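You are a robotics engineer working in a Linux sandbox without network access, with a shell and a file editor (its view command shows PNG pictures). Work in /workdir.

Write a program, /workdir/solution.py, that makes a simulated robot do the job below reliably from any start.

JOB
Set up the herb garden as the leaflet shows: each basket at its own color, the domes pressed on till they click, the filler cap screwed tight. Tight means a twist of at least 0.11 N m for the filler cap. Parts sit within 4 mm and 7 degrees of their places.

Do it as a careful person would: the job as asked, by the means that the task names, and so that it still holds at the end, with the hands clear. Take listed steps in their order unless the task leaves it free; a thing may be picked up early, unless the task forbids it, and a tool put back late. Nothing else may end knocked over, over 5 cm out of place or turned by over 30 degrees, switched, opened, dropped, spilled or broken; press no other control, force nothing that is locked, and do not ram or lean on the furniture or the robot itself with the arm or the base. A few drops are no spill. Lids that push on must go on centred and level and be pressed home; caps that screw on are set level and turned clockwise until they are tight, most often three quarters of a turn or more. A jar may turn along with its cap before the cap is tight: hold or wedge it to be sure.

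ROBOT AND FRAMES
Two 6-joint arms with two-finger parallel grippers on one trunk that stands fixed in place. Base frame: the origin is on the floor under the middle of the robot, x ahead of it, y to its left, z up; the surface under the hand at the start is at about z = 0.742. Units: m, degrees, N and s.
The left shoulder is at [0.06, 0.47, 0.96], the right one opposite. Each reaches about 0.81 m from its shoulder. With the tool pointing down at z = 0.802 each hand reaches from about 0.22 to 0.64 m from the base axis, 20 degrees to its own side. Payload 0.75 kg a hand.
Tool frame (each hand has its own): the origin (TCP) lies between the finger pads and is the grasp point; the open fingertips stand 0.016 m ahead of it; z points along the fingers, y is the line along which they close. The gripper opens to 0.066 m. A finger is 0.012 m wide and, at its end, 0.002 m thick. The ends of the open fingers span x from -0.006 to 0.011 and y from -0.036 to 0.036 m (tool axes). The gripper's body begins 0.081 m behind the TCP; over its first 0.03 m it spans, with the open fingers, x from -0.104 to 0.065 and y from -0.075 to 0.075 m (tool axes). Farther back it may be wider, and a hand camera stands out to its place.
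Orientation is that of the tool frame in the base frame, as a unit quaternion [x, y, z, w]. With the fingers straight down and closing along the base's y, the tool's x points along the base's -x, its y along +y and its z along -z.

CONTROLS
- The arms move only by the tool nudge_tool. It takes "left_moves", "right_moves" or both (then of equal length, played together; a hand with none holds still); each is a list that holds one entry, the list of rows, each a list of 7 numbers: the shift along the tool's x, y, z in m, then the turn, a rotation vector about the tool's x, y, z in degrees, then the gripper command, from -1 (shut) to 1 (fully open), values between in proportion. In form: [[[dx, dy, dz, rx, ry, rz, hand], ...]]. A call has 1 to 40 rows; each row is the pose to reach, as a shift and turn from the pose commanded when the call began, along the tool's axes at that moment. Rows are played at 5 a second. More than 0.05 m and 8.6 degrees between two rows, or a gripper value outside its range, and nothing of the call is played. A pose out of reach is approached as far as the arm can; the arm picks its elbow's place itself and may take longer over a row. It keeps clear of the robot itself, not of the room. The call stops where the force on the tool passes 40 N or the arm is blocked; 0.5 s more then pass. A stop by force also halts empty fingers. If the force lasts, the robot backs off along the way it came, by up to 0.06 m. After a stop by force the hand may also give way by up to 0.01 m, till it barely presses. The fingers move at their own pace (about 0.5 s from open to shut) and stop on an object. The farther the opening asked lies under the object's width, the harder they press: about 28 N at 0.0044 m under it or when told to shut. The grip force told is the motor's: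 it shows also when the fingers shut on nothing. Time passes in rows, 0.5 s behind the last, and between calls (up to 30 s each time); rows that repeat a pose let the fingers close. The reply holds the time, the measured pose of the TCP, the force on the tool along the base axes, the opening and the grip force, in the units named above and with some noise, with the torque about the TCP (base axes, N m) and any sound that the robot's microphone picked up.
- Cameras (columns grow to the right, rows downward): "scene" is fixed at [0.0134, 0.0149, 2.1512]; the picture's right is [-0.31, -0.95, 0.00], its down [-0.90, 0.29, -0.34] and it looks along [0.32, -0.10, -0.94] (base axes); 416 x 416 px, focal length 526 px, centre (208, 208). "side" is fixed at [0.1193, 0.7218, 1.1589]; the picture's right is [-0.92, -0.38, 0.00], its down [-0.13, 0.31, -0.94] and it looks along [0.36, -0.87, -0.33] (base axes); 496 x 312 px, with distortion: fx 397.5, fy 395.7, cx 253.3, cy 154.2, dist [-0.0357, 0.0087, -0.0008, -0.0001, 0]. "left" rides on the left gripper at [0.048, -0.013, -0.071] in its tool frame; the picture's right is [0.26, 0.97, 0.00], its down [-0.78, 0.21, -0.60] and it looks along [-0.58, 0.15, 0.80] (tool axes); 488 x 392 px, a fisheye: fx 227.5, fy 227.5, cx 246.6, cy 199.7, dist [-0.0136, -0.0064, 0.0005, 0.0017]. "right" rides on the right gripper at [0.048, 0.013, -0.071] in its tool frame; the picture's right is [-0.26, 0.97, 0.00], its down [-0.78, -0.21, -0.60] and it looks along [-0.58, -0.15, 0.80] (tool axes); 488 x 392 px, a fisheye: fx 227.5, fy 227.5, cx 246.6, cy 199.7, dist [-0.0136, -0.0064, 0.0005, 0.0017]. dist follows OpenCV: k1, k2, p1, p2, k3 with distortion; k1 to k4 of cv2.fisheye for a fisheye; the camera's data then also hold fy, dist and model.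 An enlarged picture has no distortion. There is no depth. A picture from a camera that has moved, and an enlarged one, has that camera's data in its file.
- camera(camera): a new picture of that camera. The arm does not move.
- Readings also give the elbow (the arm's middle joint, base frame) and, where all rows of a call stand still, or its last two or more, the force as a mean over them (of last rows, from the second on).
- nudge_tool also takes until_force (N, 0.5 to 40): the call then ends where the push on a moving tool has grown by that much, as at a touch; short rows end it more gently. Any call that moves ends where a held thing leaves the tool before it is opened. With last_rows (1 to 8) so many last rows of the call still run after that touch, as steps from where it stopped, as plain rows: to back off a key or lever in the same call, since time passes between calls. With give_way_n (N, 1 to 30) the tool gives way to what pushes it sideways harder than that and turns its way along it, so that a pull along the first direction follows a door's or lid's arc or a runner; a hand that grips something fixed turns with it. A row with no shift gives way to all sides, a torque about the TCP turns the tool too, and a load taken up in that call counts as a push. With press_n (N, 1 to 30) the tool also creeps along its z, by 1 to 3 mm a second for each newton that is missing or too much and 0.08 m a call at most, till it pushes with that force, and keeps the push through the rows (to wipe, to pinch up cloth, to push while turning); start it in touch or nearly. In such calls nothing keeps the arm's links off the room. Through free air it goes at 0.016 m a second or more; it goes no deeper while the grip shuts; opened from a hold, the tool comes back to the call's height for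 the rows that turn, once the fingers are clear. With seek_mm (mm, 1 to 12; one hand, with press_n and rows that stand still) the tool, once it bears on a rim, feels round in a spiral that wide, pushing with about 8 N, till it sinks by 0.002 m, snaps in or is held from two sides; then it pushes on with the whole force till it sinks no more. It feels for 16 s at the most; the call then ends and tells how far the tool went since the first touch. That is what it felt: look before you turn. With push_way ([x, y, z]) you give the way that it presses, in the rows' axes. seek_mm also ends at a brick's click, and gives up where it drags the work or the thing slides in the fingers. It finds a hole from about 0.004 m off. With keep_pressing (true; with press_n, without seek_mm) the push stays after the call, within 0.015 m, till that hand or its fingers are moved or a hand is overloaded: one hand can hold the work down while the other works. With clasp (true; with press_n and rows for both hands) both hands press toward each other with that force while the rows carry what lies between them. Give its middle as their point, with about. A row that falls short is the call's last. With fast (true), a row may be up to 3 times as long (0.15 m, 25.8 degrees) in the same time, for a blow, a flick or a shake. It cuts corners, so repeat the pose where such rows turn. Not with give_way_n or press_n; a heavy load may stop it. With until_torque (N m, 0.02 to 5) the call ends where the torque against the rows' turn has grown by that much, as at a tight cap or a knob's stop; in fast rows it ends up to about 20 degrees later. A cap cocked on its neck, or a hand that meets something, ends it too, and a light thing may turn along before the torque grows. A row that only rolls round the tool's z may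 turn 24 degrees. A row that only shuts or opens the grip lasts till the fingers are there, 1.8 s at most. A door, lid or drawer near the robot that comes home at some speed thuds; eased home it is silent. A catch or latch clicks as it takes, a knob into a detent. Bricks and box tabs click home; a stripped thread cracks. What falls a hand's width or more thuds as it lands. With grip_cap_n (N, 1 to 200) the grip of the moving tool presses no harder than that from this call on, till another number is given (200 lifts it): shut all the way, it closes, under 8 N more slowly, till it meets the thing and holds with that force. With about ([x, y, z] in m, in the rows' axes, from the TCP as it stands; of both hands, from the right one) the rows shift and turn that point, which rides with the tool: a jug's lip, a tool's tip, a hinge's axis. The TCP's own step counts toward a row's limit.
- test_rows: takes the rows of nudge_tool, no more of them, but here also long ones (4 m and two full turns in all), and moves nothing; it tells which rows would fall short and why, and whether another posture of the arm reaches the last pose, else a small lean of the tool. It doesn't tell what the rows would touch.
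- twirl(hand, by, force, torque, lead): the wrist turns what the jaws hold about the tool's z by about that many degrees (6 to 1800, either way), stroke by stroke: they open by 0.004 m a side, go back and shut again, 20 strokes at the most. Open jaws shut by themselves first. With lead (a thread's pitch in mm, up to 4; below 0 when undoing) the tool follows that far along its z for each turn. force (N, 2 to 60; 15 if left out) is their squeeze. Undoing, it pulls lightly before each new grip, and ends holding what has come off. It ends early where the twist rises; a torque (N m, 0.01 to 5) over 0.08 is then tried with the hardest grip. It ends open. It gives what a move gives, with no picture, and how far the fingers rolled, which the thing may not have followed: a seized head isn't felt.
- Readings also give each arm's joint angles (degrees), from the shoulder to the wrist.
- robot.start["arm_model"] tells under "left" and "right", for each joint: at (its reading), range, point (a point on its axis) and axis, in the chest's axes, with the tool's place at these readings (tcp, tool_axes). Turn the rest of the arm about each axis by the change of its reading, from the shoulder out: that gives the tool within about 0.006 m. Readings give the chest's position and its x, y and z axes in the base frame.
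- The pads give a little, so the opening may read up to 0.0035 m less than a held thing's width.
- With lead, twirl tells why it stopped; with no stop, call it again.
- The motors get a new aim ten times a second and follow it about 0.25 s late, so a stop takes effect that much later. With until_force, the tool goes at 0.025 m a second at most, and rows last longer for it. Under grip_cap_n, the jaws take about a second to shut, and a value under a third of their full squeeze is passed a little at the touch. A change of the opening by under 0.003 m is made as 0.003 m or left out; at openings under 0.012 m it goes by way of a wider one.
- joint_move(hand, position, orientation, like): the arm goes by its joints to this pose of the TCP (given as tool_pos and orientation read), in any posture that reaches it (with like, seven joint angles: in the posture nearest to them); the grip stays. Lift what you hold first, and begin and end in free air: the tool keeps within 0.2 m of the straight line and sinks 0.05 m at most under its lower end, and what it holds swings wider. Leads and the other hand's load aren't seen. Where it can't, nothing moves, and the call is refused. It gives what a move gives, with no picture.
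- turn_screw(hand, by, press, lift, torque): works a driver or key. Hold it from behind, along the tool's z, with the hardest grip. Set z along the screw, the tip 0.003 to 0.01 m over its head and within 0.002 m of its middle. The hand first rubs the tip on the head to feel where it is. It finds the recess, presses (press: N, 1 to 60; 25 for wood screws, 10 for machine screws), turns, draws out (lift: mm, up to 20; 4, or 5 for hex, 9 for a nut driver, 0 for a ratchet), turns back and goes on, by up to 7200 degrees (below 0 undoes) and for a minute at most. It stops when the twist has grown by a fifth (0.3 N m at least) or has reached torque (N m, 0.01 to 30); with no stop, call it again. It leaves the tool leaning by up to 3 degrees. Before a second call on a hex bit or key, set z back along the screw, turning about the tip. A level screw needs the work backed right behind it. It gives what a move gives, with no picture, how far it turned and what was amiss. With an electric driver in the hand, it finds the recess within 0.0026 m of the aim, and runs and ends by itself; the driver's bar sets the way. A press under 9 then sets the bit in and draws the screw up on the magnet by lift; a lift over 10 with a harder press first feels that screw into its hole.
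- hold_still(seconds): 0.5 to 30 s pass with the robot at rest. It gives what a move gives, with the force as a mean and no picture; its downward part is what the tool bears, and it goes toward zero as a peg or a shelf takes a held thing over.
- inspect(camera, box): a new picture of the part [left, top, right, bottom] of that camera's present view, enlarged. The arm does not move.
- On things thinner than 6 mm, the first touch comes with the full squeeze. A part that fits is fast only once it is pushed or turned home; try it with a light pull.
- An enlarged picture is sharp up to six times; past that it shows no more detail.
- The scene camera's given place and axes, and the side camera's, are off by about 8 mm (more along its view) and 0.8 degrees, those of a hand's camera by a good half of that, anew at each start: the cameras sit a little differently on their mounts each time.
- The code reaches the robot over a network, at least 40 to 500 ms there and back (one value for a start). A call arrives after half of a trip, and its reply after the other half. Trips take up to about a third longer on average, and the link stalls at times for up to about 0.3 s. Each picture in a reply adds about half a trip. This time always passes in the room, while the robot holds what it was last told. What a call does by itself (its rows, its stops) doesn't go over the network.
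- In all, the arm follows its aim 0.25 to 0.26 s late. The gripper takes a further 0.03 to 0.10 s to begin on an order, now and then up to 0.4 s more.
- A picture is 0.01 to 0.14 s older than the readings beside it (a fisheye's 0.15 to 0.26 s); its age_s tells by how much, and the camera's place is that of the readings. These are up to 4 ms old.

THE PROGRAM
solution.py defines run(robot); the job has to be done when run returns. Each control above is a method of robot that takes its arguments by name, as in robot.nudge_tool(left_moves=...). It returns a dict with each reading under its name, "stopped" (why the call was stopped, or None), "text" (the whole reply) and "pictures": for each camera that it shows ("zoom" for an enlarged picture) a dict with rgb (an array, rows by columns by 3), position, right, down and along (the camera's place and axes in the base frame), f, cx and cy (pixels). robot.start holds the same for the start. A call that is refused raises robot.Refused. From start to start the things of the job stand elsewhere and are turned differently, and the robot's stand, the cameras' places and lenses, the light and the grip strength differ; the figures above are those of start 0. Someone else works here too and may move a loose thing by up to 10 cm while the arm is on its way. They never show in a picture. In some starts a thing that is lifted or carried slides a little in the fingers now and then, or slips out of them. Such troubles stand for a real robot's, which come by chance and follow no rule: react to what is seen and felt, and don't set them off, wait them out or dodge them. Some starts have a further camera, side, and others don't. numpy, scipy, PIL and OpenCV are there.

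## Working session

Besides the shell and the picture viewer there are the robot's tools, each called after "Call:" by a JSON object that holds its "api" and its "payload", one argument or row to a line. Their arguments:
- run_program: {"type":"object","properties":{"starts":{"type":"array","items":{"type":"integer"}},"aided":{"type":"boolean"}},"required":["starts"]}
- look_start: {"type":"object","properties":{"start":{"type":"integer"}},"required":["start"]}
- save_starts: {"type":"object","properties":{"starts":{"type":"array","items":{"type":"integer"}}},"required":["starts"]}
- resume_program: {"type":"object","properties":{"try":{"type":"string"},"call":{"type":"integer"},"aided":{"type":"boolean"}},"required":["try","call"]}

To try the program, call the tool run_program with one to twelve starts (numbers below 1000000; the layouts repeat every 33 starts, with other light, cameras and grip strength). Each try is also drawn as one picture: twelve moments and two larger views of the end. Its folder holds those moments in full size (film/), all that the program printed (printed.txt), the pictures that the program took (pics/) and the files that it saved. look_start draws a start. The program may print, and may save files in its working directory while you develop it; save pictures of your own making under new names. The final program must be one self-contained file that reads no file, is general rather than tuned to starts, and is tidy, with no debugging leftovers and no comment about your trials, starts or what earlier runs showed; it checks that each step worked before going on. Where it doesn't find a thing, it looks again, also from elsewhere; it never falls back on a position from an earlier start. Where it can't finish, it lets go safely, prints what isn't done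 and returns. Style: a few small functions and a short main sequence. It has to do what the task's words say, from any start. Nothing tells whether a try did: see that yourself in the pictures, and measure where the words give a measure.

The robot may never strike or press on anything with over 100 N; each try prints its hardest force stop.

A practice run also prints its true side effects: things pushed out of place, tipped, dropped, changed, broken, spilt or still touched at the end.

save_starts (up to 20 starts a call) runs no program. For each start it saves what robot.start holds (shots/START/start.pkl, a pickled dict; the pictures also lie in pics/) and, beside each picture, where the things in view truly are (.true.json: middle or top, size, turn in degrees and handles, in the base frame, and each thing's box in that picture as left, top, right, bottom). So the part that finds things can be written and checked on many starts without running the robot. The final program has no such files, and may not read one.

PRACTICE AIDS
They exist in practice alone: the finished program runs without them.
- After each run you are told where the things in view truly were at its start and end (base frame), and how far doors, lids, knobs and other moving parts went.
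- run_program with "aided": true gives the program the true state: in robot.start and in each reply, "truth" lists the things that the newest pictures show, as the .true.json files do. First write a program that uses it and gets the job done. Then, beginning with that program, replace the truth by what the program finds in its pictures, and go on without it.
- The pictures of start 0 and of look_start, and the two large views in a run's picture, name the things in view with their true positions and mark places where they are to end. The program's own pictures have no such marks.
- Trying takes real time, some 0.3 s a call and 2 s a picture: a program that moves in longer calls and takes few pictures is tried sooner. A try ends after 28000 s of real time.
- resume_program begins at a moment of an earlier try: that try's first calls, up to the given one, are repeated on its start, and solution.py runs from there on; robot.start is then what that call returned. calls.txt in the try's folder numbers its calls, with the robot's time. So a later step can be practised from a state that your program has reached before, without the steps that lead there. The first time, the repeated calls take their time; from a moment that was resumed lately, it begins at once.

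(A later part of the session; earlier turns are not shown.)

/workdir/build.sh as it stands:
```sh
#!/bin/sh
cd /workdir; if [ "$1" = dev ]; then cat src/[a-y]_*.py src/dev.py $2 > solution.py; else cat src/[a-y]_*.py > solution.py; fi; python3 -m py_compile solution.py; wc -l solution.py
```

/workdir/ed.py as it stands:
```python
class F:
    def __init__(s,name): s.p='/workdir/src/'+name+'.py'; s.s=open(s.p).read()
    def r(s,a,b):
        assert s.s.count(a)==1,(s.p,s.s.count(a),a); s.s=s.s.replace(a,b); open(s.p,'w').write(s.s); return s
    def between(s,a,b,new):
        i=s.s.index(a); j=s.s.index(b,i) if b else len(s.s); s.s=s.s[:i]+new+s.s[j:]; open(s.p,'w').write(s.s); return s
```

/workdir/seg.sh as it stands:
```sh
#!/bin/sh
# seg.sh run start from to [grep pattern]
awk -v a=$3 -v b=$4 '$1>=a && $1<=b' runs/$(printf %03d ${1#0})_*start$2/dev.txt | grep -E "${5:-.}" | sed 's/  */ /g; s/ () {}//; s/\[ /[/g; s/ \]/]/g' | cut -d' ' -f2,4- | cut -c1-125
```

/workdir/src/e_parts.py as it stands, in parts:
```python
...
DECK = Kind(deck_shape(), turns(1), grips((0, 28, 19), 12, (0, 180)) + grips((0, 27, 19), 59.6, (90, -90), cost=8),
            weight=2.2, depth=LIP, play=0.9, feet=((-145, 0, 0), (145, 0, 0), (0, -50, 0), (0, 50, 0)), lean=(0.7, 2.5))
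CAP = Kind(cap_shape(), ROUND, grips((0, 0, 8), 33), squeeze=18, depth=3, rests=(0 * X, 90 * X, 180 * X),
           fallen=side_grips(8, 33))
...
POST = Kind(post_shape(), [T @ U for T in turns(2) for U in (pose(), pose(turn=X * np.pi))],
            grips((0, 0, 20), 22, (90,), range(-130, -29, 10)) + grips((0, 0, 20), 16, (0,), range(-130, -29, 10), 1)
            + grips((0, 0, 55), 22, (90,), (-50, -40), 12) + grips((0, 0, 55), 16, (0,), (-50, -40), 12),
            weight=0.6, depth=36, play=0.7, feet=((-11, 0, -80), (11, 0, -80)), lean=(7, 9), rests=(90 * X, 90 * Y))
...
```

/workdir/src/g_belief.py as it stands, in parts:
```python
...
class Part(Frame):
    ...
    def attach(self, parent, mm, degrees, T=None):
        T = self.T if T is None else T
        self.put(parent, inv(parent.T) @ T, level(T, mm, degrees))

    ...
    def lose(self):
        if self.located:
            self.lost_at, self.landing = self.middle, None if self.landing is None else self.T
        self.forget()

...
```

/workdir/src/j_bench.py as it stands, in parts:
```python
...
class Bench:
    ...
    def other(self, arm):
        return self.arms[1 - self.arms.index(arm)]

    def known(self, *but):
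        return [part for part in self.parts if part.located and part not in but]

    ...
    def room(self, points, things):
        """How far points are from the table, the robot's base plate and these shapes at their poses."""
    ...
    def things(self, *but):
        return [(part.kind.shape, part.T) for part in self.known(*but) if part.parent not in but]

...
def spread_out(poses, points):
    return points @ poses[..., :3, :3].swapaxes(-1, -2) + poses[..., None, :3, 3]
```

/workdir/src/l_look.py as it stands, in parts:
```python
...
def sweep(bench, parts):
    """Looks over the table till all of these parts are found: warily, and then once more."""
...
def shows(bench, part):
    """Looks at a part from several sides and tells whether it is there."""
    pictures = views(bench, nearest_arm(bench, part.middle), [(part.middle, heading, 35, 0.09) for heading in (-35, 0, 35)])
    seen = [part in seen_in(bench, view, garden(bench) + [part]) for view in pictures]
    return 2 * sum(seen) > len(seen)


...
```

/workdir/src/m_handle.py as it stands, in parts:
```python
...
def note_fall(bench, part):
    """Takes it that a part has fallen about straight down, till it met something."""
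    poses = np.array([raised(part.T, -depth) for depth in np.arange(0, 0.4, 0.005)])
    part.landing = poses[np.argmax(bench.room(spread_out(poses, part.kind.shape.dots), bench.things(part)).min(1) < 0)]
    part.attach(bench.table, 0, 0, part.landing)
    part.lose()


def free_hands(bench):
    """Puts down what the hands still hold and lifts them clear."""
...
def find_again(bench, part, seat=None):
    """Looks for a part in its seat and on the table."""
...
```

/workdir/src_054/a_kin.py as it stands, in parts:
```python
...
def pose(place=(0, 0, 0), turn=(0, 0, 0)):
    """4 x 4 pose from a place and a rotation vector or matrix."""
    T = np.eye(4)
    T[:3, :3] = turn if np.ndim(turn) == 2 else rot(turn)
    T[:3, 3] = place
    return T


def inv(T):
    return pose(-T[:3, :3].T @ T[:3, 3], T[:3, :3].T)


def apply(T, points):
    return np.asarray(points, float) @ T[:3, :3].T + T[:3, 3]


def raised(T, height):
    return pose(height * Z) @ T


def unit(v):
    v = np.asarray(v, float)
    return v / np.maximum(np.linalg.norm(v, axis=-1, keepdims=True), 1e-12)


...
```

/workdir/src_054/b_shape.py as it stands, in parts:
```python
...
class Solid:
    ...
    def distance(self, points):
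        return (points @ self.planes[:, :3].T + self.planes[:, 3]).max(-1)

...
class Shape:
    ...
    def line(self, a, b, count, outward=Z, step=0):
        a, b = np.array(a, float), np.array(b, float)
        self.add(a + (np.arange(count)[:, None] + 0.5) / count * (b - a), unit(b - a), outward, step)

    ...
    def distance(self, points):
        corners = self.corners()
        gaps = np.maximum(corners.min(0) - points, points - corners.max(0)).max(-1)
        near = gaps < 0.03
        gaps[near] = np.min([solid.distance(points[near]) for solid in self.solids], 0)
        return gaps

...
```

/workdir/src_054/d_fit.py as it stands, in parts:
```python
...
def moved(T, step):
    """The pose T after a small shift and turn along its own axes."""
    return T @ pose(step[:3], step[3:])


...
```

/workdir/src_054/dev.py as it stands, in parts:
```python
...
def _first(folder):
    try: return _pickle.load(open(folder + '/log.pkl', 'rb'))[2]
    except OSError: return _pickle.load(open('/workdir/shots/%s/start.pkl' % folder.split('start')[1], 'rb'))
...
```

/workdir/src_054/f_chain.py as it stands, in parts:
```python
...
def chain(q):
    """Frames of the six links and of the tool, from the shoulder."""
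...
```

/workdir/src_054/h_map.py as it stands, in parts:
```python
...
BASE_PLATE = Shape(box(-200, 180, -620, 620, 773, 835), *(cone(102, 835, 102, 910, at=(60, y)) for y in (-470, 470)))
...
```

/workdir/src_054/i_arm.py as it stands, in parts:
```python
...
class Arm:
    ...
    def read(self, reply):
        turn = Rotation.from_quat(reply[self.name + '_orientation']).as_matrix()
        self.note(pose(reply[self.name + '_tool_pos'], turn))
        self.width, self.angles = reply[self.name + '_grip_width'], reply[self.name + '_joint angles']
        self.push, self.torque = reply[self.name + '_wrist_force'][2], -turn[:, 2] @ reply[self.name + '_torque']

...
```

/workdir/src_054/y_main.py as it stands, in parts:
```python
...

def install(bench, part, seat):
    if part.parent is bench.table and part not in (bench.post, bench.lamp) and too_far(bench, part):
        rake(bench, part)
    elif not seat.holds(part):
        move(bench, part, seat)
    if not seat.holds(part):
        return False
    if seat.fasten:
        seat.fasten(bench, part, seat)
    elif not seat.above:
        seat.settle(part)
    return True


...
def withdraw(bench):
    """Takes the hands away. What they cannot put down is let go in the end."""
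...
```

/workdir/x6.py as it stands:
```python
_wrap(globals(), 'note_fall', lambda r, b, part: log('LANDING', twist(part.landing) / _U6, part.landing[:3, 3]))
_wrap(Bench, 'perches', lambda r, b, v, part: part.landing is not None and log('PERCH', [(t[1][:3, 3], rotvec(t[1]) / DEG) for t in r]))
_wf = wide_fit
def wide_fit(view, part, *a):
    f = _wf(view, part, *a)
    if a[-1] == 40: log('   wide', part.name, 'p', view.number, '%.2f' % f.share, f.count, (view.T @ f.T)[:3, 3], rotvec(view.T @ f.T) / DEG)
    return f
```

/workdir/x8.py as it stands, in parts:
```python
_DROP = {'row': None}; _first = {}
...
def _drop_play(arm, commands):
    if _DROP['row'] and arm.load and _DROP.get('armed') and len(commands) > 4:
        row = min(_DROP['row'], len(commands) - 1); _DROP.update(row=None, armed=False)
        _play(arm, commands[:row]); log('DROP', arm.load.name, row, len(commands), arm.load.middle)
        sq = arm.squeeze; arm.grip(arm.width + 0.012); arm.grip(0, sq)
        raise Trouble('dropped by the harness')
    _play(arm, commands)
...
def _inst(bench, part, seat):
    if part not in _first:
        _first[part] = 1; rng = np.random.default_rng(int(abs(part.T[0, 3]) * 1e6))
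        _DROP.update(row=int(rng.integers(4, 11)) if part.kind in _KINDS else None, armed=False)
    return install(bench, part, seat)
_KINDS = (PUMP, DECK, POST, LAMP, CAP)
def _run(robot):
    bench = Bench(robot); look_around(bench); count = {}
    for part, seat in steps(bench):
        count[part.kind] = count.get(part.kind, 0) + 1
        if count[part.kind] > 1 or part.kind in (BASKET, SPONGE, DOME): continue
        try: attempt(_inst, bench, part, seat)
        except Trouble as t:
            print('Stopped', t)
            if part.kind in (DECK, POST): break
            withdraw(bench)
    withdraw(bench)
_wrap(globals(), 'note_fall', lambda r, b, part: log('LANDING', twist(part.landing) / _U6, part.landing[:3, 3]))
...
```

```bash
cd /workdir; ./seg.sh 054 112 176 235 | grep -v "wide\|PERCH" | head -64;  ./seg.sh 054 112 235 580 'TROUBLE|FOUND|PLAN'
```

```text
176 p83 DROP filler cap 8 9 [0.47 -0.25 0.85]
177 p83 grip (0.0442,) w 44.2 0.1
178 p83 grip (0, 18) w 0.0 19.4
178 p83 TROUBLE dropped by the harness
178 p83 LANDING [475.07 -253.16 803.62 -0.47 0.1 -98.21] [0.48 -0.25 0.8]
179 p83 grip (0.01,) w 9.9 0.1
182 p83 travel right [0.21 -0.58 1.08] miss [-0.48 -1.14 -0.83] q [-35. -33. 117. -2. 97. -1.]
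184 p85 fit scene tank 0.80 112 m 1.31 [-0.5 -0.2 0.3 0.3 -0. 0.1]
184 p85 fit scene deck 0.80 332 m 2.02 [0. -0.3 -0. 0. 0. 0.1]
193 p94 fit scene filler cap 1.00 81 m 0.94 [0. -0. 0.2 -0. 0. -0.]
193 p94 FOUND filler cap table [0.48 -0.25 0.84] [-0.02 -0.06 1.]
193 p94 PLAN filler cap [0.48 -0.25] right tilt 7 width 0.033 stop None
194 p94 travel right [0.48 -0.25 0.91] miss [-0.69 1.94 -1.44] q [29. 22. 90. -3. 61. 22.]
195 p95 fit right filler cap 0.98 61 m 1.17 [0.2 -0.2 -23.2 2. -0.2 -0.]
196 p95 line right miss [0.19 -0.01 0.18] [0.05 0.04 -0.29] F [1.8, 0.7, 2.3] w 42.6 ()
197 p95 line right miss [-0.42 0.12 -0.3] [0.07 0. 0.06] F [2.0, 1.1, 2.8] w 42.6 0
198 p96 fit right filler cap 0.92 61 m 1.25 [-0. 0.4 -0.5 -0.1 -0.1 -0.]
199 p96 grip (0, 18) w 31.7 16.3
201 p97 fit right filler cap 0.91 54 m 1.21 [-0.2 0.3 -0.2 4.1 -1. 0.]
201 p97 fit right deck 0.19 93 m 0.14 [-0.7 -0.1 -0.2 0. 0. -0.2]
202 p97 travel right [0.48 -0.25 0.86] miss [-1.6 -0.29 -2.11] q [28. 26. 93. 0. 55. 4.]
203 p98 fit right filler cap 0.94 51 m 1.17 [-0.1 0. -0.4 -0.2 0.3 0.]
203 p98 fit right deck 0.20 126 m 0.26 [0.1 -0.5 0.2 -0. -0. 0.1]
204 p98 travel left [0.5 0.07 0.93] miss [3.14 3.91 -0.75] q [-23. 49. 57. -68. 77. 98.]
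206 p100 fit right filler cap 1.00 51 m 1.23 [-0.1 -0. 0.1 -0.2 1.1 -1.9]
206 p100 fit right deck 0.13 127 m -0.18 [0.4 0.9 -0.2 0. -0. 0.]
207 p101 fit left tank 0.94 64 m 1.42 [0.3 0.3 0.3 -0. -0. 0.1]
207 p101 fit left deck 0.18 225 m 0.38 [0.1 0. 0.3 0. -0.2 0.1]
207 p101 fit left filler cap 0.83 43 m 1.05 [0.1 0.8 -0. 0.6 -0.7 0.1]
208 p101 line right miss [-0.16 -0.71 0.53] [0.07 0.14 0.05] F [2.0, 0.1, 2.1] w 31.7 (None,)
209 p102 fit right filler cap 1.00 52 m 1.23 [-0. -0.2 0. -1. 0.7 -2.4]
209 p102 fit right deck 0.17 84 m -0.19 [1.1 0.4 -0.1 0. -0. 0.1]
210 p103 fit left tank 0.88 55 m 1.34 [0.1 -0.1 0. -0. 0. 0.]
210 p103 fit left deck 0.17 217 m 0.34 [-0.2 0.1 -0.5 0. 0.2 0.1]
210 p103 fit left filler cap 0.87 43 m 1.07 [0.1 0.1 0. 0.7 -0.4 -0.]
210 p103 LOWER 7 beside 0.7 above 7.4 [0.7 0.2 7.4 -0.5 0.5 0.1] ()
211 p103 line right miss [2.31 0.3 6.65] [0.41 -0.67 0.] F [0.3, -0.5, 11.9] w 31.7 (0,)
212 p104 fit right filler cap 0.93 52 m 1.21 [0. -0.1 0. -0.7 -0.1 0.]
212 p104 fit right deck 0.22 74 m 0.08 [-1.1 -0. 0.3 -0. 0. -0.2]
213 p105 fit left tank 0.91 57 m 1.33 [0. 0.1 -0. -0.1 0. -0.]
213 p105 fit left deck 0.16 204 m -0.04 [0. 0. 0. 0. -0. 0.]
213 p105 fit left filler cap 0.88 42 m 1.08 [0.1 -0. 0.4 0.2 -0.3 -0.]
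213 p105 LOWER -1 beside 2.7 above 5.5 [-0.7 2.5 5.5 -0.1 0.1 0.] (0,)
215 p105 line right miss [0.99 -0.4 1.] [0.11 0.01 0.34] F [8.1, 3.8, -3.6] w 31.7 (None,)
216 p106 fit right filler cap 0.91 52 m 1.19 [-0. -0.1 -0.1 -0.3 -0. 0.]
216 p106 fit right deck 0.24 82 m 0.22 [1.7 -0.2 -0.5 0. -0. -0.1]
217 p107 fit left tank 0.87 46 m 1.25 [0.1 -0.1 0. -0. 0. -0.]
217 p107 fit left deck 0.16 220 m 0.35 [-0.1 0.2 -0.4 -0. 0.2 0.2]
217 p107 fit left filler cap 0.87 43 m 1.12 [0. 0. -0.1 0.3 -0.2 -0.]
217 p107 LOWER 7 beside 1.5 above 7.9 [0.1 1.5 7.9 -0.1 -0.1 0.4] ()
218 p107 line right miss [-0.01 -0.3 -0.96] [0.08 -0.15 0.11] F [8.4, 4.2, -3.0] w 31.7 (None,)
219 p108 fit right filler cap 0.95 52 m 1.19 [-0. -0.1 0.1 -0.2 0. 0.]
219 p108 fit right deck 0.21 76 m 0.08 [0.5 -0.7 0.1 -0. -0.1 -0.3]
220 p109 fit left tank 0.87 54 m 1.30 [0. -0.1 -0. -0. 0. -0.]
220 p109 fit left deck 0.21 201 m 0.46 [0.5 -0.1 0.7 -0.1 -0.1 -0.1]
220 p109 fit left filler cap 0.90 42 m 1.10 [0.1 0.1 0.1 0.2 -0.2 0.]
220 p109 LOWER 7 beside 0.6 above 5.8 [0.2 0.5 5.8 0. -0.1 0.1] ()
221 p109 line right miss [1.67 0.74 6.65] [0.15 -0.55 -0.02] F [-0.1, -0.9, 11.3] w 31.7 (0,)
222 p110 fit right filler cap 0.94 51 m 1.20 [0. -0.1 -0.1 -0.4 -0.3 0.]
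222 p110 fit right deck 0.19 76 m 0.08 [0.2 -0.1 -0.2 -0. 0. 0.1]
223 p111 fit left tank 0.84 58 m 1.31 [-0. 0.1 -0. -0.1 0. -0.]
223 p111 fit left deck 0.17 202 m 0.38 [0.3 0.1 0.4 -0. -0.1 0.1]
223 p111 fit left filler cap 0.94 42 m 1.12 [0.1 0.2 0.1 0.1 -0.2 0.]
223 p111 LOWER -1 beside 1.9 above 5.6 [-0.8 1.6 5.6 0.1 -0.3 -0.] (0,)
320 p167 TROUBLE it does not go in
327 p168 TROUBLE stopped in row 5 (right hand): the force on the tool passed its limit at 43 N (the readings are from after t
350 p181 FOUND filler cap table [0.37 -0.14 0.74] [0. 0. 1.]
350 p181 PLAN filler cap [0.37 -0.14] right tilt -10 width 0.033 stop None
352 p182 TROUBLE it is not where it was
366 p193 FOUND filler cap table [0.37 -0.14 0.74] [0. 0. 1.]
366 p193 PLAN filler cap [0.37 -0.14] right tilt -20 width 0.033 stop None
368 p194 TROUBLE it is not where it was
392 p210 FOUND filler cap table [0.37 -0.15 0.75] [-0. 1. -0.]
392 p210 PLAN filler cap [0.38 -0.14] right tilt -0 width 0.033 stop [0.39 -0.48]
394 p211 TROUBLE it is not where it was
410 p223 FOUND filler cap table [0.37 -0.15 0.75] [0. 1. 0.]
410 p223 PLAN filler cap [0.36 -0.16] right tilt -20 width 0.033 stop [0.39 -0.38]
412 p224 TROUBLE it is not where it was
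439 p241 FOUND filler cap table [0.37 -0.15 0.75] [-0. 1. -0.]
439 p241 PLAN filler cap [0.38 -0.14] right tilt 0 width 0.033 stop [0.42 -0.43]
444 p243 TROUBLE it is not between the fingers
466 p258 FOUND filler cap table [0.38 -0.15 0.74] [0. 0. 1.]
466 p258 PLAN filler cap [0.38 -0.15] right tilt 20 width 0.033 stop None
485 p266 TROUBLE it does not show in its place
513 p284 FOUND filler cap table [0.28 -0.17 0.75] [-0. 1. -0.]
513 p284 PLAN filler cap [0.28 -0.16] right tilt -20 width 0.033 stop [0.39 -0.48]
516 p285 TROUBLE stopped in row 5 (right hand): the force on the tool passed its limit at 40 N (the readings are from after t
540 p301 FOUND filler cap table [0.25 -0.17 0.75] [0. 1. 0.]
540 p301 PLAN filler cap [0.25 -0.18] right tilt -40 width 0.033 stop None
541 p301 TROUBLE something is in the way
565 p317 FOUND filler cap table [0.25 -0.17 0.75] [-0. 1. -0.]
565 p317 PLAN filler cap [0.25 -0.16] right tilt 0 width 0.033 stop [0.39 -0.4]
566 p317 TROUBLE stopped in row 12 (right hand): the force on the tool passed its limit at 42 N (the readings are from after 
566 p317 TROUBLE the filler cap could not be fitted
571 p319 PLAN post [0.26 -0.47] right tilt -30 width 0.022 stop None
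```

```bash
cd /workdir; python3 - <<'E'
from ed import F
f=F('m_handle')
f.r('''    arm.line(raised(part.T @ hold, 0.025))
''','''    across = (part.T @ hold)[:3, 1]
    arm.line(pose(0.025 * unit(Z - across[2] * across)) @ part.T @ hold)
''')
f.between("def note_fall(","def free_hands(",'''def note_fall(bench, part):
    """Takes it that a part has fallen about straight down till it met something, and may have struck those nearby."""
    poses = np.array([raised(part.T, -depth) for depth in np.arange(0, 0.4, 0.005)])
    part.landing = poses[np.argmax(bench.room(spread_out(poses, part.kind.shape.dots), bench.things(part)).min(1) < 0)]
    bench.struck += [other for other in bench.known(bench.tank, bench.leaflet, *bench.struck) if other.parent is bench.table
                     and part.kind.shape.distance(apply(inv(part.landing) @ other.T, other.kind.shape.dots)).min() < 0.03]
    part.attach(bench.table, 0, 0, part.landing)
    part.lose()


''')
f.r('''    sweep(bench, [part])


def too_far''','''    sweep(bench, [part])
    if seat and np.linalg.norm((part.T - seat.T)[:3, 3]) < seat.within:
        part.attach(seat.holder, 1, 1)


def find_struck(bench):
    """Makes sure of the parts that a falling one may have moved."""
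    while bench.struck:
        part = bench.struck.pop()
        if part.parent is bench.table and not shows(bench, part):
            find_again(bench, part)


def too_far''')
F('j_bench').r("        self.blocked = [(BASE_PLATE, pose(-0.05 * Z))]\n","        self.blocked, self.struck = [(BASE_PLATE, pose(-0.05 * Z))], []\n")
F('y_main').r('''                troubled = False
''','''                troubled = False
            elif not count:
                find_struck(bench)
''').r("    for _ in range(12):\n        try:\n            if troubled","    for count in range(12):\n        try:\n            if troubled")
E
sed -n 1,75p src/g_belief.py
```

```text
# ---------------------------------------------------------------- where things are

class Belief:
    """Kalman filter over the poses of the parts, the cameras' mounts and the arms' errors."""

    def __init__(self):
        self.frames, self.cov = [], np.zeros((0, 0))

    def enter(self, frame):
        self.frames.append(frame)
        self.cov = np.pad(self.cov, (0, 6))
        return slice(len(self.cov) - 6, len(self.cov))

    def update(self, H, info, pull):
        gain = self.cov @ H.T @ np.linalg.inv(np.eye(len(H)) + info @ H @ self.cov @ H.T)
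        self.cov -= gain @ info @ H @ self.cov
        self.cov = (self.cov + self.cov.T) / 2
        step = gain @ pull
        for frame in self.frames:
            frame.shift(step[frame.slot])


class Frame:
    """An uncertain pose within a parent frame."""

    def __init__(self, belief, parent, local, cov):
        self.belief, self.slot = belief, belief.enter(self)
        self.put(parent, local, cov)

    def put(self, parent, local, cov, keep=0.0):
        """Sets the pose anew, keeping only a share of what was known of it."""
        self.parent, self.local = parent, local
        self.belief.cov[self.slot] *= keep
        self.belief.cov[:, self.slot] *= keep
        self.loosen((1 - keep ** 2) * cov)

    def loosen(self, cov):
        self.belief.cov[self.slot, self.slot] += cov

    def shift(self, step):
        self.local = moved(self.local, step)

    @property
    def T(self):
        return self.parent.T @ self.local if self.parent else self.local

    def motion(self):
        return carry(self.T)

    def slope(self):
        """How the frame moves in the base frame with each unknown of the filter."""
        H = self.parent.slope() if self.parent else np.zeros((6, len(self.belief.cov)))
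        H[:, self.slot] = self.motion()
        return H

    def slope_in(self, other):
        """The same as seen from another frame, along this frame's own axes."""
        return carry(inv(self.T)) @ (self.slope() - other.slope())


class Joints(Frame):
    """The tool's pose from the shoulder. Its unknowns are the joints' zero errors, which leave the TCP
    in place at the home posture."""

    HOME = joints_for(pose((0.13, 0, -0.17), Y * np.pi))

    def __init__(self, belief, shoulder):
        super().__init__(belief, shoulder, pose(), np.diag(np.radians([0.9, 0.4, 0.4, 2.4, 2.4, 3.2]) ** 2))
        self.read, self.zero = self.HOME, np.zeros(6)
        self.shift(0)

    def shift(self, step):
        self.zero = self.zero + step
```

```bash
cd /workdir; python3 - <<'E'
from ed import F
F('y_main').r('''            elif not count:
                find_struck(bench)
''','').r("    for count in range(12):\n        try:\n            if troubled","    for _ in range(12):\n        try:\n            if troubled").r('''def install(bench, part, seat):
''','''def install(bench, part, seat):
    if part.landing is None:
        find_struck(bench)
''')
s=open('x8.py').read()
s=s.replace("        row = min(_DROP['row'], len(commands) - 1);","        up = [(arm.foot @ chain(q)[6])[2, 3] - (arm.foot @ chain(commands[0])[6])[2, 3] < 0.07 for q in commands]\n        row = min(_DROP['row'], len(commands) - 3, np.cumprod(up).sum());")
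s=s.replace("    return install(bench, part, seat)\n","    _first[part] += 1\n    if _first[part] > 8: raise SystemError\n    return install(bench, part, seat)\n_fa = find_again; _FA = {}\ndef find_again(b, part, *a):\n    _FA[part] = _FA.get(part, 0) + 1\n    if _FA[part] > 4: raise SystemError\n    try: _fa(b, part, *a)\n    except Trouble: _FA[part] += 2; raise\n")
s=s.replace("        except Trouble as t:\n            print('Stopped', t)\n            if part.kind in (DECK, POST): break\n            withdraw(bench)\n","        except (Trouble, SystemError) as t:\n            print('Stopped', t); break\n        if part.kind is CAP: break\n")
open('x8.py','w').write(s)
E
./build.sh dev x8.py
```

```text
2262 solution.py
```

Call:
{"api": "run_program", "payload": {
  "starts": [143,132,89,95,99,107,120,124]
}}

```text
start 143: the program crashed; ended at 0 s after 0 calls; force stops 0; side effects: none; picture: runs/055_start143/film.png
truly, at the start (base frame, m): herb garden tank middle [0.548, 0.122, 0.767], turned -79.0 degrees; garden pump middle [0.388, -0.085, 0.757], turned -74.0 degrees; herb garden deck middle [0.276, 0.302, 0.75], turned -86.0 degrees; green pod basket middle [0.387, -0.25, 0.759], turned -78.0 degrees; peat sponge middle [0.445, -0.097, 0.762], turned -144.0 degrees; yellow pod basket middle [0.299, 0.083, 0.759], turned -139.0 degrees; peat sponge middle [0.379, 0.066, 0.762], turned -106.0 degrees; blue pod basket middle [0.387, -0.16, 0.759], turned -96.0 degrees; peat sponge middle [0.525, -0.068, 0.762], turned 164.0 degrees; purple pod basket middle [0.311, -0.116, 0.759], turned -116.0 degrees; peat sponge middle [0.584, -0.079, 0.762], turned 146.0 degrees; orange pod basket middle [0.31, 0.016, 0.759], turned -76.0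 degrees; peat sponge middle [0.33, -0.191, 0.762], turned 131.0 degrees; lamp post middle [0.383, -0.36, 0.742], turned -57.0 degrees; grow lamp middle [0.647, -0.284, 0.75], turned 162.0 degrees; filler cap middle [0.499, -0.154, 0.743], turned 95.0 degrees
truly, at the end (base frame, m): herb garden tank middle [0.548, 0.122, 0.767], turned -79.0 degrees; garden pump middle [0.388, -0.085, 0.757], turned -74.0 degrees; herb garden deck middle [0.276, 0.302, 0.75], turned -86.0 degrees; green pod basket middle [0.387, -0.25, 0.759], turned -78.0 degrees; peat sponge middle [0.445, -0.097, 0.762], turned -144.0 degrees; yellow pod basket middle [0.299, 0.083, 0.759], turned -139.0 degrees; peat sponge middle [0.379, 0.066, 0.762], turned -106.0 degrees; blue pod basket middle [0.387, -0.16, 0.759], turned -96.0 degrees; peat sponge middle [0.525, -0.068, 0.762], turned 164.0 degrees; purple pod basket middle [0.311, -0.116, 0.759], turned -116.0 degrees; peat sponge middle [0.584, -0.079, 0.762], turned 146.0 degrees; orange pod basket middle [0.31, 0.016, 0.759], turned -76.0 degrees; peat sponge middle [0.33, -0.191, 0.762], turned 131.0 degrees; lamp post middle [0.383, -0.36, 0.742], turned -57.0 degrees; grow lamp middle [0.647, -0.284, 0.75], turned 162.0 degrees; filler cap middle [0.499, -0.154, 0.743], turned 95.0 degrees
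Traceback (most recent call last):
  File "solution.py", line 2257, in <module>
    _wrap(Bench, 'perches', lambda r, b, v, part: part.landing is not None and log('PERCH', [(t[1][:3, 3], rotvec(t[1]) / DEG) for t in r]))
    ~~~~~^^^^^^^^^^^^^^^^^^^^^^^^^^^^^^^^^^^^^^^^^^^^^^^^^^^^^^^^^^^^^^^^^^^^^^^^^^^^^^^^^^^^^^^^^^^^^^^^^^^^^^^^^^^^^^^^^^^^^^^^^^^^^^^^^^^
  File "solution.py", line 2156, in _wrap
    f = owner[name] if isinstance(owner, dict) else getattr(owner, name)
                                                    ~~~~~~~^^^^^^^^^^^^^
AttributeError: type object 'Bench' has no attribute 'perches'. Did you mean: 'perch'?

start 132: the program crashed; ended at 0 s after 0 calls; force stops 0; side effects: none; picture: runs/055_start132/film.png
truly, at the start (base frame, m): herb garden tank middle [0.5, -0.164, 0.78], turned -95.0 degrees; garden pump middle [0.311, -0.258, 0.77], turned -159.0 degrees; herb garden deck middle [0.38, 0.162, 0.762], turned -94.0 degrees; green pod basket middle [0.219, -0.346, 0.772], turned -82.0 degrees; peat sponge middle [0.336, -0.202, 0.775], turned -164.0 degrees; yellow pod basket middle [0.257, -0.078, 0.772], turned -111.0 degrees; peat sponge middle [0.32, -0.147, 0.775], turned -79.0 degrees; blue pod basket middle [0.312, -0.342, 0.772], turned 9.0 degrees; peat sponge middle [0.389, -0.341, 0.775], turned 112.0 degrees; purple pod basket middle [0.237, -0.226, 0.772], turned -102.0 degrees; peat sponge middle [0.281, -0.576, 0.775], turned 72.0 degrees; orange pod basket middle [0.264, -0.156, 0.772], turned -14.0 degrees; peat sponge middle [0.612, -0.411, 0.775], turned 19.0 degrees; lamp post middle [0.306, -0.472, 0.755], turned -102.0 degrees; grow lamp middle [0.494, -0.518, 0.763], turned 79.0 degrees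; filler cap middle [0.371, -0.416, 0.755], turned 23.0 degrees
truly, at the end (base frame, m): herb garden tank middle [0.5, -0.164, 0.78], turned -95.0 degrees; garden pump middle [0.311, -0.258, 0.77], turned -159.0 degrees; herb garden deck middle [0.38, 0.162, 0.762], turned -94.0 degrees; green pod basket middle [0.219, -0.346, 0.772], turned -82.0 degrees; peat sponge middle [0.336, -0.202, 0.775], turned -164.0 degrees; yellow pod basket middle [0.257, -0.078, 0.772], turned -111.0 degrees; peat sponge middle [0.32, -0.147, 0.775], turned -79.0 degrees; blue pod basket middle [0.312, -0.342, 0.772], turned 9.0 degrees; peat sponge middle [0.389, -0.341, 0.775], turned 112.0 degrees; purple pod basket middle [0.237, -0.226, 0.772], turned -102.0 degrees; peat sponge middle [0.281, -0.576, 0.775], turned 72.0 degrees; orange pod basket middle [0.264, -0.156, 0.772], turned -14.0 degrees; peat sponge middle [0.612, -0.411, 0.775], turned 19.0 degrees; lamp post middle [0.306, -0.472, 0.755], turned -102.0 degrees; grow lamp middle [0.494, -0.518, 0.763], turned 79.0 degrees; filler cap middle [0.371, -0.416, 0.755], turned 23.0 degrees
Traceback (most recent call last):
  File "solution.py", line 2257, in <module>
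    _wrap(Bench, 'perches', lambda r, b, v, part: part.landing is not None and log('PERCH', [(t[1][:3, 3], rotvec(t[1]) / DEG) for t in r]))
    ~~~~~^^^^^^^^^^^^^^^^^^^^^^^^^^^^^^^^^^^^^^^^^^^^^^^^^^^^^^^^^^^^^^^^^^^^^^^^^^^^^^^^^^^^^^^^^^^^^^^^^^^^^^^^^^^^^^^^^^^^^^^^^^^^^^^^^^^
  File "solution.py", line 2156, in _wrap
    f = owner[name] if isinstance(owner, dict) else getattr(owner, name)
                                                    ~~~~~~~^^^^^^^^^^^^^
AttributeError: type object 'Bench' has no attribute 'perches'. Did you mean: 'perch'?

start 89: the program crashed; ended at 0 s after 0 calls; force stops 0; side effects: none; picture: runs/055_start89/film.png
truly, at the start (base frame, m): herb garden tank middle [0.447, -0.083, 0.764], turned -82.0 degrees; garden pump middle [0.351, -0.522, 0.754], turned 154.0 degrees; herb garden deck middle [0.251, 0.113, 0.747], turned -79.0 degrees; green pod basket middle [0.311, -0.303, 0.756], turned -65.0 degrees; peat sponge middle [0.565, 0.152, 0.759], turned -76.0 degrees; yellow pod basket middle [0.319, -0.091, 0.756], turned -149.0 degrees; peat sponge middle [0.469, 0.13, 0.759], turned 78.0 degrees; blue pod basket middle [0.288, -0.377, 0.756], turned -149.0 degrees; peat sponge middle [0.55, -0.014, 0.759], turned 112.0 degrees; purple pod basket middle [0.295, -0.23, 0.756], turned 63.0 degrees; peat sponge middle [0.377, -0.297, 0.759], turned -107.0 degrees; orange pod basket middle [0.233, -0.131, 0.756], turned -76.0 degrees; peat sponge middle [0.35, -0.378, 0.759], turned 114.0 degrees; lamp post middle [0.371, -0.462, 0.739], turned -82.0 degrees; grow lamp middle [0.603, -0.396, 0.747], turned -169.0 degrees; filler cap middle [0.41, -0.381, 0.74], turned 44.0 degrees
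truly, at the end (base frame, m): herb garden tank middle [0.447, -0.083, 0.764], turned -82.0 degrees; garden pump middle [0.351, -0.522, 0.754], turned 154.0 degrees; herb garden deck middle [0.251, 0.113, 0.747], turned -79.0 degrees; green pod basket middle [0.311, -0.303, 0.756], turned -65.0 degrees; peat sponge middle [0.565, 0.152, 0.759], turned -76.0 degrees; yellow pod basket middle [0.319, -0.091, 0.756], turned -149.0 degrees; peat sponge middle [0.469, 0.13, 0.759], turned 78.0 degrees; blue pod basket middle [0.288, -0.377, 0.756], turned -149.0 degrees; peat sponge middle [0.55, -0.014, 0.759], turned 112.0 degrees; purple pod basket middle [0.295, -0.23, 0.756], turned 63.0 degrees; peat sponge middle [0.377, -0.297, 0.759], turned -107.0 degrees; orange pod basket middle [0.233, -0.131, 0.756], turned -76.0 degrees; peat sponge middle [0.35, -0.378, 0.759], turned 114.0 degrees; lamp post middle [0.371, -0.462, 0.739], turned -82.0 degrees; grow lamp middle [0.603, -0.396, 0.747], turned -169.0 degrees; filler cap middle [0.41, -0.381, 0.74], turned 44.0 degrees
Traceback (most recent call last):
  File "solution.py", line 2257, in <module>
    _wrap(Bench, 'perches', lambda r, b, v, part: part.landing is not None and log('PERCH', [(t[1][:3, 3], rotvec(t[1]) / DEG) for t in r]))
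    ~~~~~^^^^^^^^^^^^^^^^^^^^^^^^^^^^^^^^^^^^^^^^^^^^^^^^^^^^^^^^^^^^^^^^^^^^^^^^^^^^^^^^^^^^^^^^^^^^^^^^^^^^^^^^^^^^^^^^^^^^^^^^^^^^^^^^^^^
  File "solution.py", line 2156, in _wrap
    f = owner[name] if isinstance(owner, dict) else getattr(owner, name)
                                                    ~~~~~~~^^^^^^^^^^^^^
AttributeError: type object 'Bench' has no attribute 'perches'. Did you mean: 'perch'?

start 95: the program crashed; ended at 0 s after 0 calls; force stops 0; side effects: none; picture: runs/055_start95/film.png
truly, at the start (base frame, m): herb garden tank middle [0.475, 0.028, 0.782], turned -90.0 degrees; garden pump middle [0.389, -0.3, 0.772], turned 14.0 degrees; herb garden deck middle [0.317, 0.291, 0.765], turned -95.0 degrees; green pod basket middle [0.324, -0.172, 0.774], turned -173.0 degrees; peat sponge middle [0.482, 0.399, 0.777], turned 106.0 degrees; yellow pod basket middle [0.35, -0.02, 0.774], turned -91.0 degrees; peat sponge middle [0.509, 0.244, 0.777], turned -141.0 degrees; blue pod basket middle [0.264, -0.326, 0.774], turned -178.0 degrees; peat sponge middle [0.298, -0.082, 0.777], turned -38.0 degrees; purple pod basket middle [0.245, -0.136, 0.774], turned -92.0 degrees; peat sponge middle [0.602, -0.042, 0.777], turned -8.0 degrees; orange pod basket middle [0.317, 0.068, 0.774], turned -81.0 degrees; peat sponge middle [0.331, -0.301, 0.777], turned 133.0 degrees; lamp post middle [0.3, -0.381, 0.757], turned -97.0 degrees; grow lamp middle [0.519, -0.291, 0.765], turned -87.0 degrees; filler cap middle [0.32, -0.231, 0.758], turned -176.0 degrees
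truly, at the end (base frame, m): herb garden tank middle [0.475, 0.028, 0.782], turned -90.0 degrees; garden pump middle [0.389, -0.3, 0.772], turned 14.0 degrees; herb garden deck middle [0.317, 0.291, 0.765], turned -95.0 degrees; green pod basket middle [0.324, -0.172, 0.774], turned -173.0 degrees; peat sponge middle [0.482, 0.399, 0.777], turned 106.0 degrees; yellow pod basket middle [0.35, -0.02, 0.774], turned -91.0 degrees; peat sponge middle [0.509, 0.244, 0.777], turned -141.0 degrees; blue pod basket middle [0.264, -0.326, 0.774], turned -178.0 degrees; peat sponge middle [0.298, -0.082, 0.777], turned -38.0 degrees; purple pod basket middle [0.245, -0.136, 0.774], turned -92.0 degrees; peat sponge middle [0.602, -0.042, 0.777], turned -8.0 degrees; orange pod basket middle [0.317, 0.068, 0.774], turned -81.0 degrees; peat sponge middle [0.331, -0.301, 0.777], turned 133.0 degrees; lamp post middle [0.3, -0.381, 0.757], turned -97.0 degrees; grow lamp middle [0.519, -0.291, 0.765], turned -87.0 degrees; filler cap middle [0.32, -0.231, 0.758], turned -176.0 degrees
Traceback (most recent call last):
  File "solution.py", line 2257, in <module>
    _wrap(Bench, 'perches', lambda r, b, v, part: part.landing is not None and log('PERCH', [(t[1][:3, 3], rotvec(t[1]) / DEG) for t in r]))
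    ~~~~~^^^^^^^^^^^^^^^^^^^^^^^^^^^^^^^^^^^^^^^^^^^^^^^^^^^^^^^^^^^^^^^^^^^^^^^^^^^^^^^^^^^^^^^^^^^^^^^^^^^^^^^^^^^^^^^^^^^^^^^^^^^^^^^^^^^
  File "solution.py", line 2156, in _wrap
    f = owner[name] if isinstance(owner, dict) else getattr(owner, name)
                                                    ~~~~~~~^^^^^^^^^^^^^
AttributeError: type object 'Bench' has no attribute 'perches'. Did you mean: 'perch'?

start 99: the program crashed; ended at 0 s after 0 calls; force stops 0; side effects: none; picture: runs/055_start99/film.png
truly, at the start (base frame, m): herb garden tank middle [0.5, -0.164, 0.782], turned -95.0 degrees; garden pump middle [0.311, -0.258, 0.772], turned -159.0 degrees; herb garden deck middle [0.38, 0.162, 0.764], turned -94.0 degrees; green pod basket middle [0.219, -0.346, 0.774], turned -82.0 degrees; peat sponge middle [0.336, -0.202, 0.777], turned -164.0 degrees; yellow pod basket middle [0.257, -0.078, 0.774], turned -111.0 degrees; peat sponge middle [0.32, -0.147, 0.777], turned -79.0 degrees; blue pod basket middle [0.312, -0.342, 0.774], turned 9.0 degrees; peat sponge middle [0.389, -0.341, 0.777], turned 112.0 degrees; purple pod basket middle [0.237, -0.226, 0.774], turned -102.0 degrees; peat sponge middle [0.281, -0.576, 0.777], turned 72.0 degrees; orange pod basket middle [0.264, -0.156, 0.774], turned -14.0 degrees; peat sponge middle [0.612, -0.411, 0.777], turned 19.0 degrees; lamp post middle [0.306, -0.472, 0.757], turned -102.0 degrees; grow lamp middle [0.494, -0.518, 0.764], turned 79.0 degrees; filler cap middle [0.371, -0.416, 0.757], turned 23.0 degrees
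truly, at the end (base frame, m): herb garden tank middle [0.5, -0.164, 0.782], turned -95.0 degrees; garden pump middle [0.311, -0.258, 0.772], turned -159.0 degrees; herb garden deck middle [0.38, 0.162, 0.764], turned -94.0 degrees; green pod basket middle [0.219, -0.346, 0.774], turned -82.0 degrees; peat sponge middle [0.336, -0.202, 0.777], turned -164.0 degrees; yellow pod basket middle [0.257, -0.078, 0.774], turned -111.0 degrees; peat sponge middle [0.32, -0.147, 0.777], turned -79.0 degrees; blue pod basket middle [0.312, -0.342, 0.774], turned 9.0 degrees; peat sponge middle [0.389, -0.341, 0.777], turned 112.0 degrees; purple pod basket middle [0.237, -0.226, 0.774], turned -102.0 degrees; peat sponge middle [0.281, -0.576, 0.777], turned 72.0 degrees; orange pod basket middle [0.264, -0.156, 0.774], turned -14.0 degrees; peat sponge middle [0.612, -0.411, 0.777], turned 19.0 degrees; lamp post middle [0.306, -0.472, 0.757], turned -102.0 degrees; grow lamp middle [0.494, -0.518, 0.764], turned 79.0 degrees; filler cap middle [0.371, -0.416, 0.757], turned 23.0 degrees
Traceback (most recent call last):
  File "solution.py", line 2257, in <module>
    _wrap(Bench, 'perches', lambda r, b, v, part: part.landing is not None and log('PERCH', [(t[1][:3, 3], rotvec(t[1]) / DEG) for t in r]))
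    ~~~~~^^^^^^^^^^^^^^^^^^^^^^^^^^^^^^^^^^^^^^^^^^^^^^^^^^^^^^^^^^^^^^^^^^^^^^^^^^^^^^^^^^^^^^^^^^^^^^^^^^^^^^^^^^^^^^^^^^^^^^^^^^^^^^^^^^^
  File "solution.py", line 2156, in _wrap
    f = owner[name] if isinstance(owner, dict) else getattr(owner, name)
                                                    ~~~~~~~^^^^^^^^^^^^^
AttributeError: type object 'Bench' has no attribute 'perches'. Did you mean: 'perch'?

start 107: the program crashed; ended at 0 s after 0 calls; force stops 0; side effects: none; picture: runs/055_start107/film.png
truly, at the start (base frame, m): herb garden tank middle [0.545, 0.011, 0.782], turned 76.0 degrees; garden pump middle [0.304, -0.404, 0.772], turned 30.0 degrees; herb garden deck middle [0.382, 0.367, 0.765], turned -88.0 degrees; green pod basket middle [0.38, -0.074, 0.774], turned 165.0 degrees; peat sponge middle [0.707, 0.249, 0.777], turned -79.0 degrees; yellow pod basket middle [0.311, 0.071, 0.774], turned -83.0 degrees; peat sponge middle [0.411, -0.133, 0.777], turned 44.0 degrees; blue pod basket middle [0.354, -0.208, 0.774], turned -141.0 degrees; peat sponge middle [0.385, 0.073, 0.777], turned 147.0 degrees; purple pod basket middle [0.306, -0.105, 0.774], turned 24.0 degrees; peat sponge middle [0.372, 0.135, 0.777], turned -100.0 degrees; orange pod basket middle [0.284, -0.015, 0.774], turned -89.0 degrees; peat sponge middle [0.465, -0.382, 0.777], turned -174.0 degrees; lamp post middle [0.344, -0.343, 0.757], turned -97.0 degrees; grow lamp middle [0.581, -0.305, 0.765], turned -97.0 degrees; filler cap middle [0.485, -0.22, 0.758], turned -178.0 degrees
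truly, at the end (base frame, m): herb garden tank middle [0.545, 0.011, 0.782], turned 76.0 degrees; garden pump middle [0.304, -0.404, 0.772], turned 30.0 degrees; herb garden deck middle [0.382, 0.367, 0.765], turned -88.0 degrees; green pod basket middle [0.38, -0.074, 0.774], turned 165.0 degrees; peat sponge middle [0.707, 0.249, 0.777], turned -79.0 degrees; yellow pod basket middle [0.311, 0.071, 0.774], turned -83.0 degrees; peat sponge middle [0.411, -0.133, 0.777], turned 44.0 degrees; blue pod basket middle [0.354, -0.208, 0.774], turned -141.0 degrees; peat sponge middle [0.385, 0.073, 0.777], turned 147.0 degrees; purple pod basket middle [0.306, -0.105, 0.774], turned 24.0 degrees; peat sponge middle [0.372, 0.135, 0.777], turned -100.0 degrees; orange pod basket middle [0.284, -0.015, 0.774], turned -89.0 degrees; peat sponge middle [0.465, -0.382, 0.777], turned -174.0 degrees; lamp post middle [0.344, -0.343, 0.757], turned -97.0 degrees; grow lamp middle [0.581, -0.305, 0.765], turned -97.0 degrees; filler cap middle [0.485, -0.22, 0.758], turned -178.0 degrees
Traceback (most recent call last):
  File "solution.py", line 2257, in <module>
    _wrap(Bench, 'perches', lambda r, b, v, part: part.landing is not None and log('PERCH', [(t[1][:3, 3], rotvec(t[1]) / DEG) for t in r]))
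    ~~~~~^^^^^^^^^^^^^^^^^^^^^^^^^^^^^^^^^^^^^^^^^^^^^^^^^^^^^^^^^^^^^^^^^^^^^^^^^^^^^^^^^^^^^^^^^^^^^^^^^^^^^^^^^^^^^^^^^^^^^^^^^^^^^^^^^^^
  File "solution.py", line 2156, in _wrap
    f = owner[name] if isinstance(owner, dict) else getattr(owner, name)
                                                    ~~~~~~~^^^^^^^^^^^^^
AttributeError: type object 'Bench' has no attribute 'perches'. Did you mean: 'perch'?

start 120: the program crashed; ended at 0 s after 0 calls; force stops 0; side effects: none; picture: runs/055_start120/film.png
truly, at the start (base frame, m): herb garden tank middle [0.529, -0.058, 0.77], turned -89.0 degrees; garden pump middle [0.291, -0.459, 0.76], turned -173.0 degrees; herb garden deck middle [0.364, 0.251, 0.752], turned -85.0 degrees; green pod basket middle [0.297, -0.233, 0.762], turned -83.0 degrees; peat sponge middle [0.419, -0.033, 0.765], turned -36.0 degrees; yellow pod basket middle [0.351, 0.021, 0.762], turned -7.0 degrees; peat sponge middle [0.546, 0.187, 0.765], turned 165.0 degrees; blue pod basket middle [0.31, -0.333, 0.762], turned -34.0 degrees; peat sponge middle [0.646, -0.216, 0.765], turned 40.0 degrees; purple pod basket middle [0.328, -0.168, 0.762], turned -104.0 degrees; peat sponge middle [0.435, -0.356, 0.765], turned 175.0 degrees; orange pod basket middle [0.29, -0.08, 0.762], turned -100.0 degrees; peat sponge middle [0.644, -0.166, 0.765], turned -40.0 degrees; lamp post middle [0.377, -0.406, 0.745], turned -86.0 degrees; grow lamp middle [0.576, -0.388, 0.752], turned -88.0 degrees; filler cap middle [0.387, -0.235, 0.745], turned -138.0 degrees
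truly, at the end (base frame, m): herb garden tank middle [0.529, -0.058, 0.77], turned -89.0 degrees; garden pump middle [0.291, -0.459, 0.76], turned -173.0 degrees; herb garden deck middle [0.364, 0.251, 0.752], turned -85.0 degrees; green pod basket middle [0.297, -0.233, 0.762], turned -83.0 degrees; peat sponge middle [0.419, -0.033, 0.765], turned -36.0 degrees; yellow pod basket middle [0.351, 0.021, 0.762], turned -7.0 degrees; peat sponge middle [0.546, 0.187, 0.765], turned 165.0 degrees; blue pod basket middle [0.31, -0.333, 0.762], turned -34.0 degrees; peat sponge middle [0.646, -0.216, 0.765], turned 40.0 degrees; purple pod basket middle [0.328, -0.168, 0.762], turned -104.0 degrees; peat sponge middle [0.435, -0.356, 0.765], turned 175.0 degrees; orange pod basket middle [0.29, -0.08, 0.762], turned -100.0 degrees; peat sponge middle [0.644, -0.166, 0.765], turned -40.0 degrees; lamp post middle [0.377, -0.406, 0.745], turned -86.0 degrees; grow lamp middle [0.576, -0.388, 0.752], turned -88.0 degrees; filler cap middle [0.387, -0.235, 0.745], turned -138.0 degrees
Traceback (most recent call last):
  File "solution.py", line 2257, in <module>
    _wrap(Bench, 'perches', lambda r, b, v, part: part.landing is not None and log('PERCH', [(t[1][:3, 3], rotvec(t[1]) / DEG) for t in r]))
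    ~~~~~^^^^^^^^^^^^^^^^^^^^^^^^^^^^^^^^^^^^^^^^^^^^^^^^^^^^^^^^^^^^^^^^^^^^^^^^^^^^^^^^^^^^^^^^^^^^^^^^^^^^^^^^^^^^^^^^^^^^^^^^^^^^^^^^^^^
  File "solution.py", line 2156, in _wrap
    f = owner[name] if isinstance(owner, dict) else getattr(owner, name)
                                                    ~~~~~~~^^^^^^^^^^^^^
AttributeError: type object 'Bench' has no attribute 'perches'. Did you mean: 'perch'?

start 124: the program crashed; ended at 0 s after 0 calls; force stops 0; side effects: none; picture: runs/055_start124/film.png
truly, at the start (base frame, m): herb garden tank middle [0.491, -0.022, 0.764], turned -111.0 degrees; garden pump middle [0.41, -0.229, 0.754], turned 126.0 degrees; herb garden deck middle [0.291, 0.264, 0.746], turned 93.0 degrees; green pod basket middle [0.345, -0.294, 0.756], turned -82.0 degrees; peat sponge middle [0.271, -0.266, 0.759], turned 44.0 degrees; yellow pod basket middle [0.243, 0.014, 0.756], turned -86.0 degrees; peat sponge middle [0.322, -0.028, 0.759], turned -89.0 degrees; blue pod basket middle [0.259, -0.346, 0.756], turned -6.0 degrees; peat sponge middle [0.32, -0.11, 0.759], turned -95.0 degrees; purple pod basket middle [0.258, -0.154, 0.756], turned 144.0 degrees; peat sponge middle [0.297, 0.037, 0.759], turned 11.0 degrees; orange pod basket middle [0.244, -0.085, 0.756], turned -91.0 degrees; peat sponge middle [0.248, 0.075, 0.759], turned 32.0 degrees; lamp post middle [0.36, -0.438, 0.739], turned -68.0 degrees; grow lamp middle [0.535, -0.372, 0.746], turned -93.0 degrees; filler cap middle [0.424, -0.326, 0.739], turned -80.0 degrees
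truly, at the end (base frame, m): herb garden tank middle [0.491, -0.022, 0.764], turned -111.0 degrees; garden pump middle [0.41, -0.229, 0.754], turned 126.0 degrees; herb garden deck middle [0.291, 0.264, 0.746], turned 93.0 degrees; green pod basket middle [0.345, -0.294, 0.756], turned -82.0 degrees; peat sponge middle [0.271, -0.266, 0.759], turned 44.0 degrees; yellow pod basket middle [0.243, 0.014, 0.756], turned -86.0 degrees; peat sponge middle [0.322, -0.028, 0.759], turned -89.0 degrees; blue pod basket middle [0.259, -0.346, 0.756], turned -6.0 degrees; peat sponge middle [0.32, -0.11, 0.759], turned -95.0 degrees; purple pod basket middle [0.258, -0.154, 0.756], turned 144.0 degrees; peat sponge middle [0.297, 0.037, 0.759], turned 11.0 degrees; orange pod basket middle [0.244, -0.085, 0.756], turned -91.0 degrees; peat sponge middle [0.248, 0.075, 0.759], turned 32.0 degrees; lamp post middle [0.36, -0.438, 0.739], turned -68.0 degrees; grow lamp middle [0.535, -0.372, 0.746], turned -93.0 degrees; filler cap middle [0.424, -0.326, 0.739], turned -80.0 degrees
Traceback (most recent call last):
  File "solution.py", line 2257, in <module>
    _wrap(Bench, 'perches', lambda r, b, v, part: part.landing is not None and log('PERCH', [(t[1][:3, 3], rotvec(t[1]) / DEG) for t in r]))
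    ~~~~~^^^^^^^^^^^^^^^^^^^^^^^^^^^^^^^^^^^^^^^^^^^^^^^^^^^^^^^^^^^^^^^^^^^^^^^^^^^^^^^^^^^^^^^^^^^^^^^^^^^^^^^^^^^^^^^^^^^^^^^^^^^^^^^^^^^
  File "solution.py", line 2156, in _wrap
    f = owner[name] if isinstance(owner, dict) else getattr(owner, name)
                                                    ~~~~~~~^^^^^^^^^^^^^
AttributeError: type object 'Bench' has no attribute 'perches'. Did you mean: 'perch'?
```

```bash
cd /workdir; sed -i "/'perches'/d" x8.py x6.py; cat build.sh; cat >> build.sh <<'E'
mkdir -p /tmp/chk && cd /tmp/chk && python3 -c "import runpy; runpy.run_path('/workdir/solution.py')['run']" && echo loads
E
./build.sh dev x8.py
```

```text
#!/bin/sh
cd /workdir; if [ "$1" = dev ]; then cat src/[a-y]_*.py src/dev.py $2 > solution.py; else cat src/[a-y]_*.py > solution.py; fi; python3 -m py_compile solution.py; wc -l solution.py
2261 solution.py
loads
```

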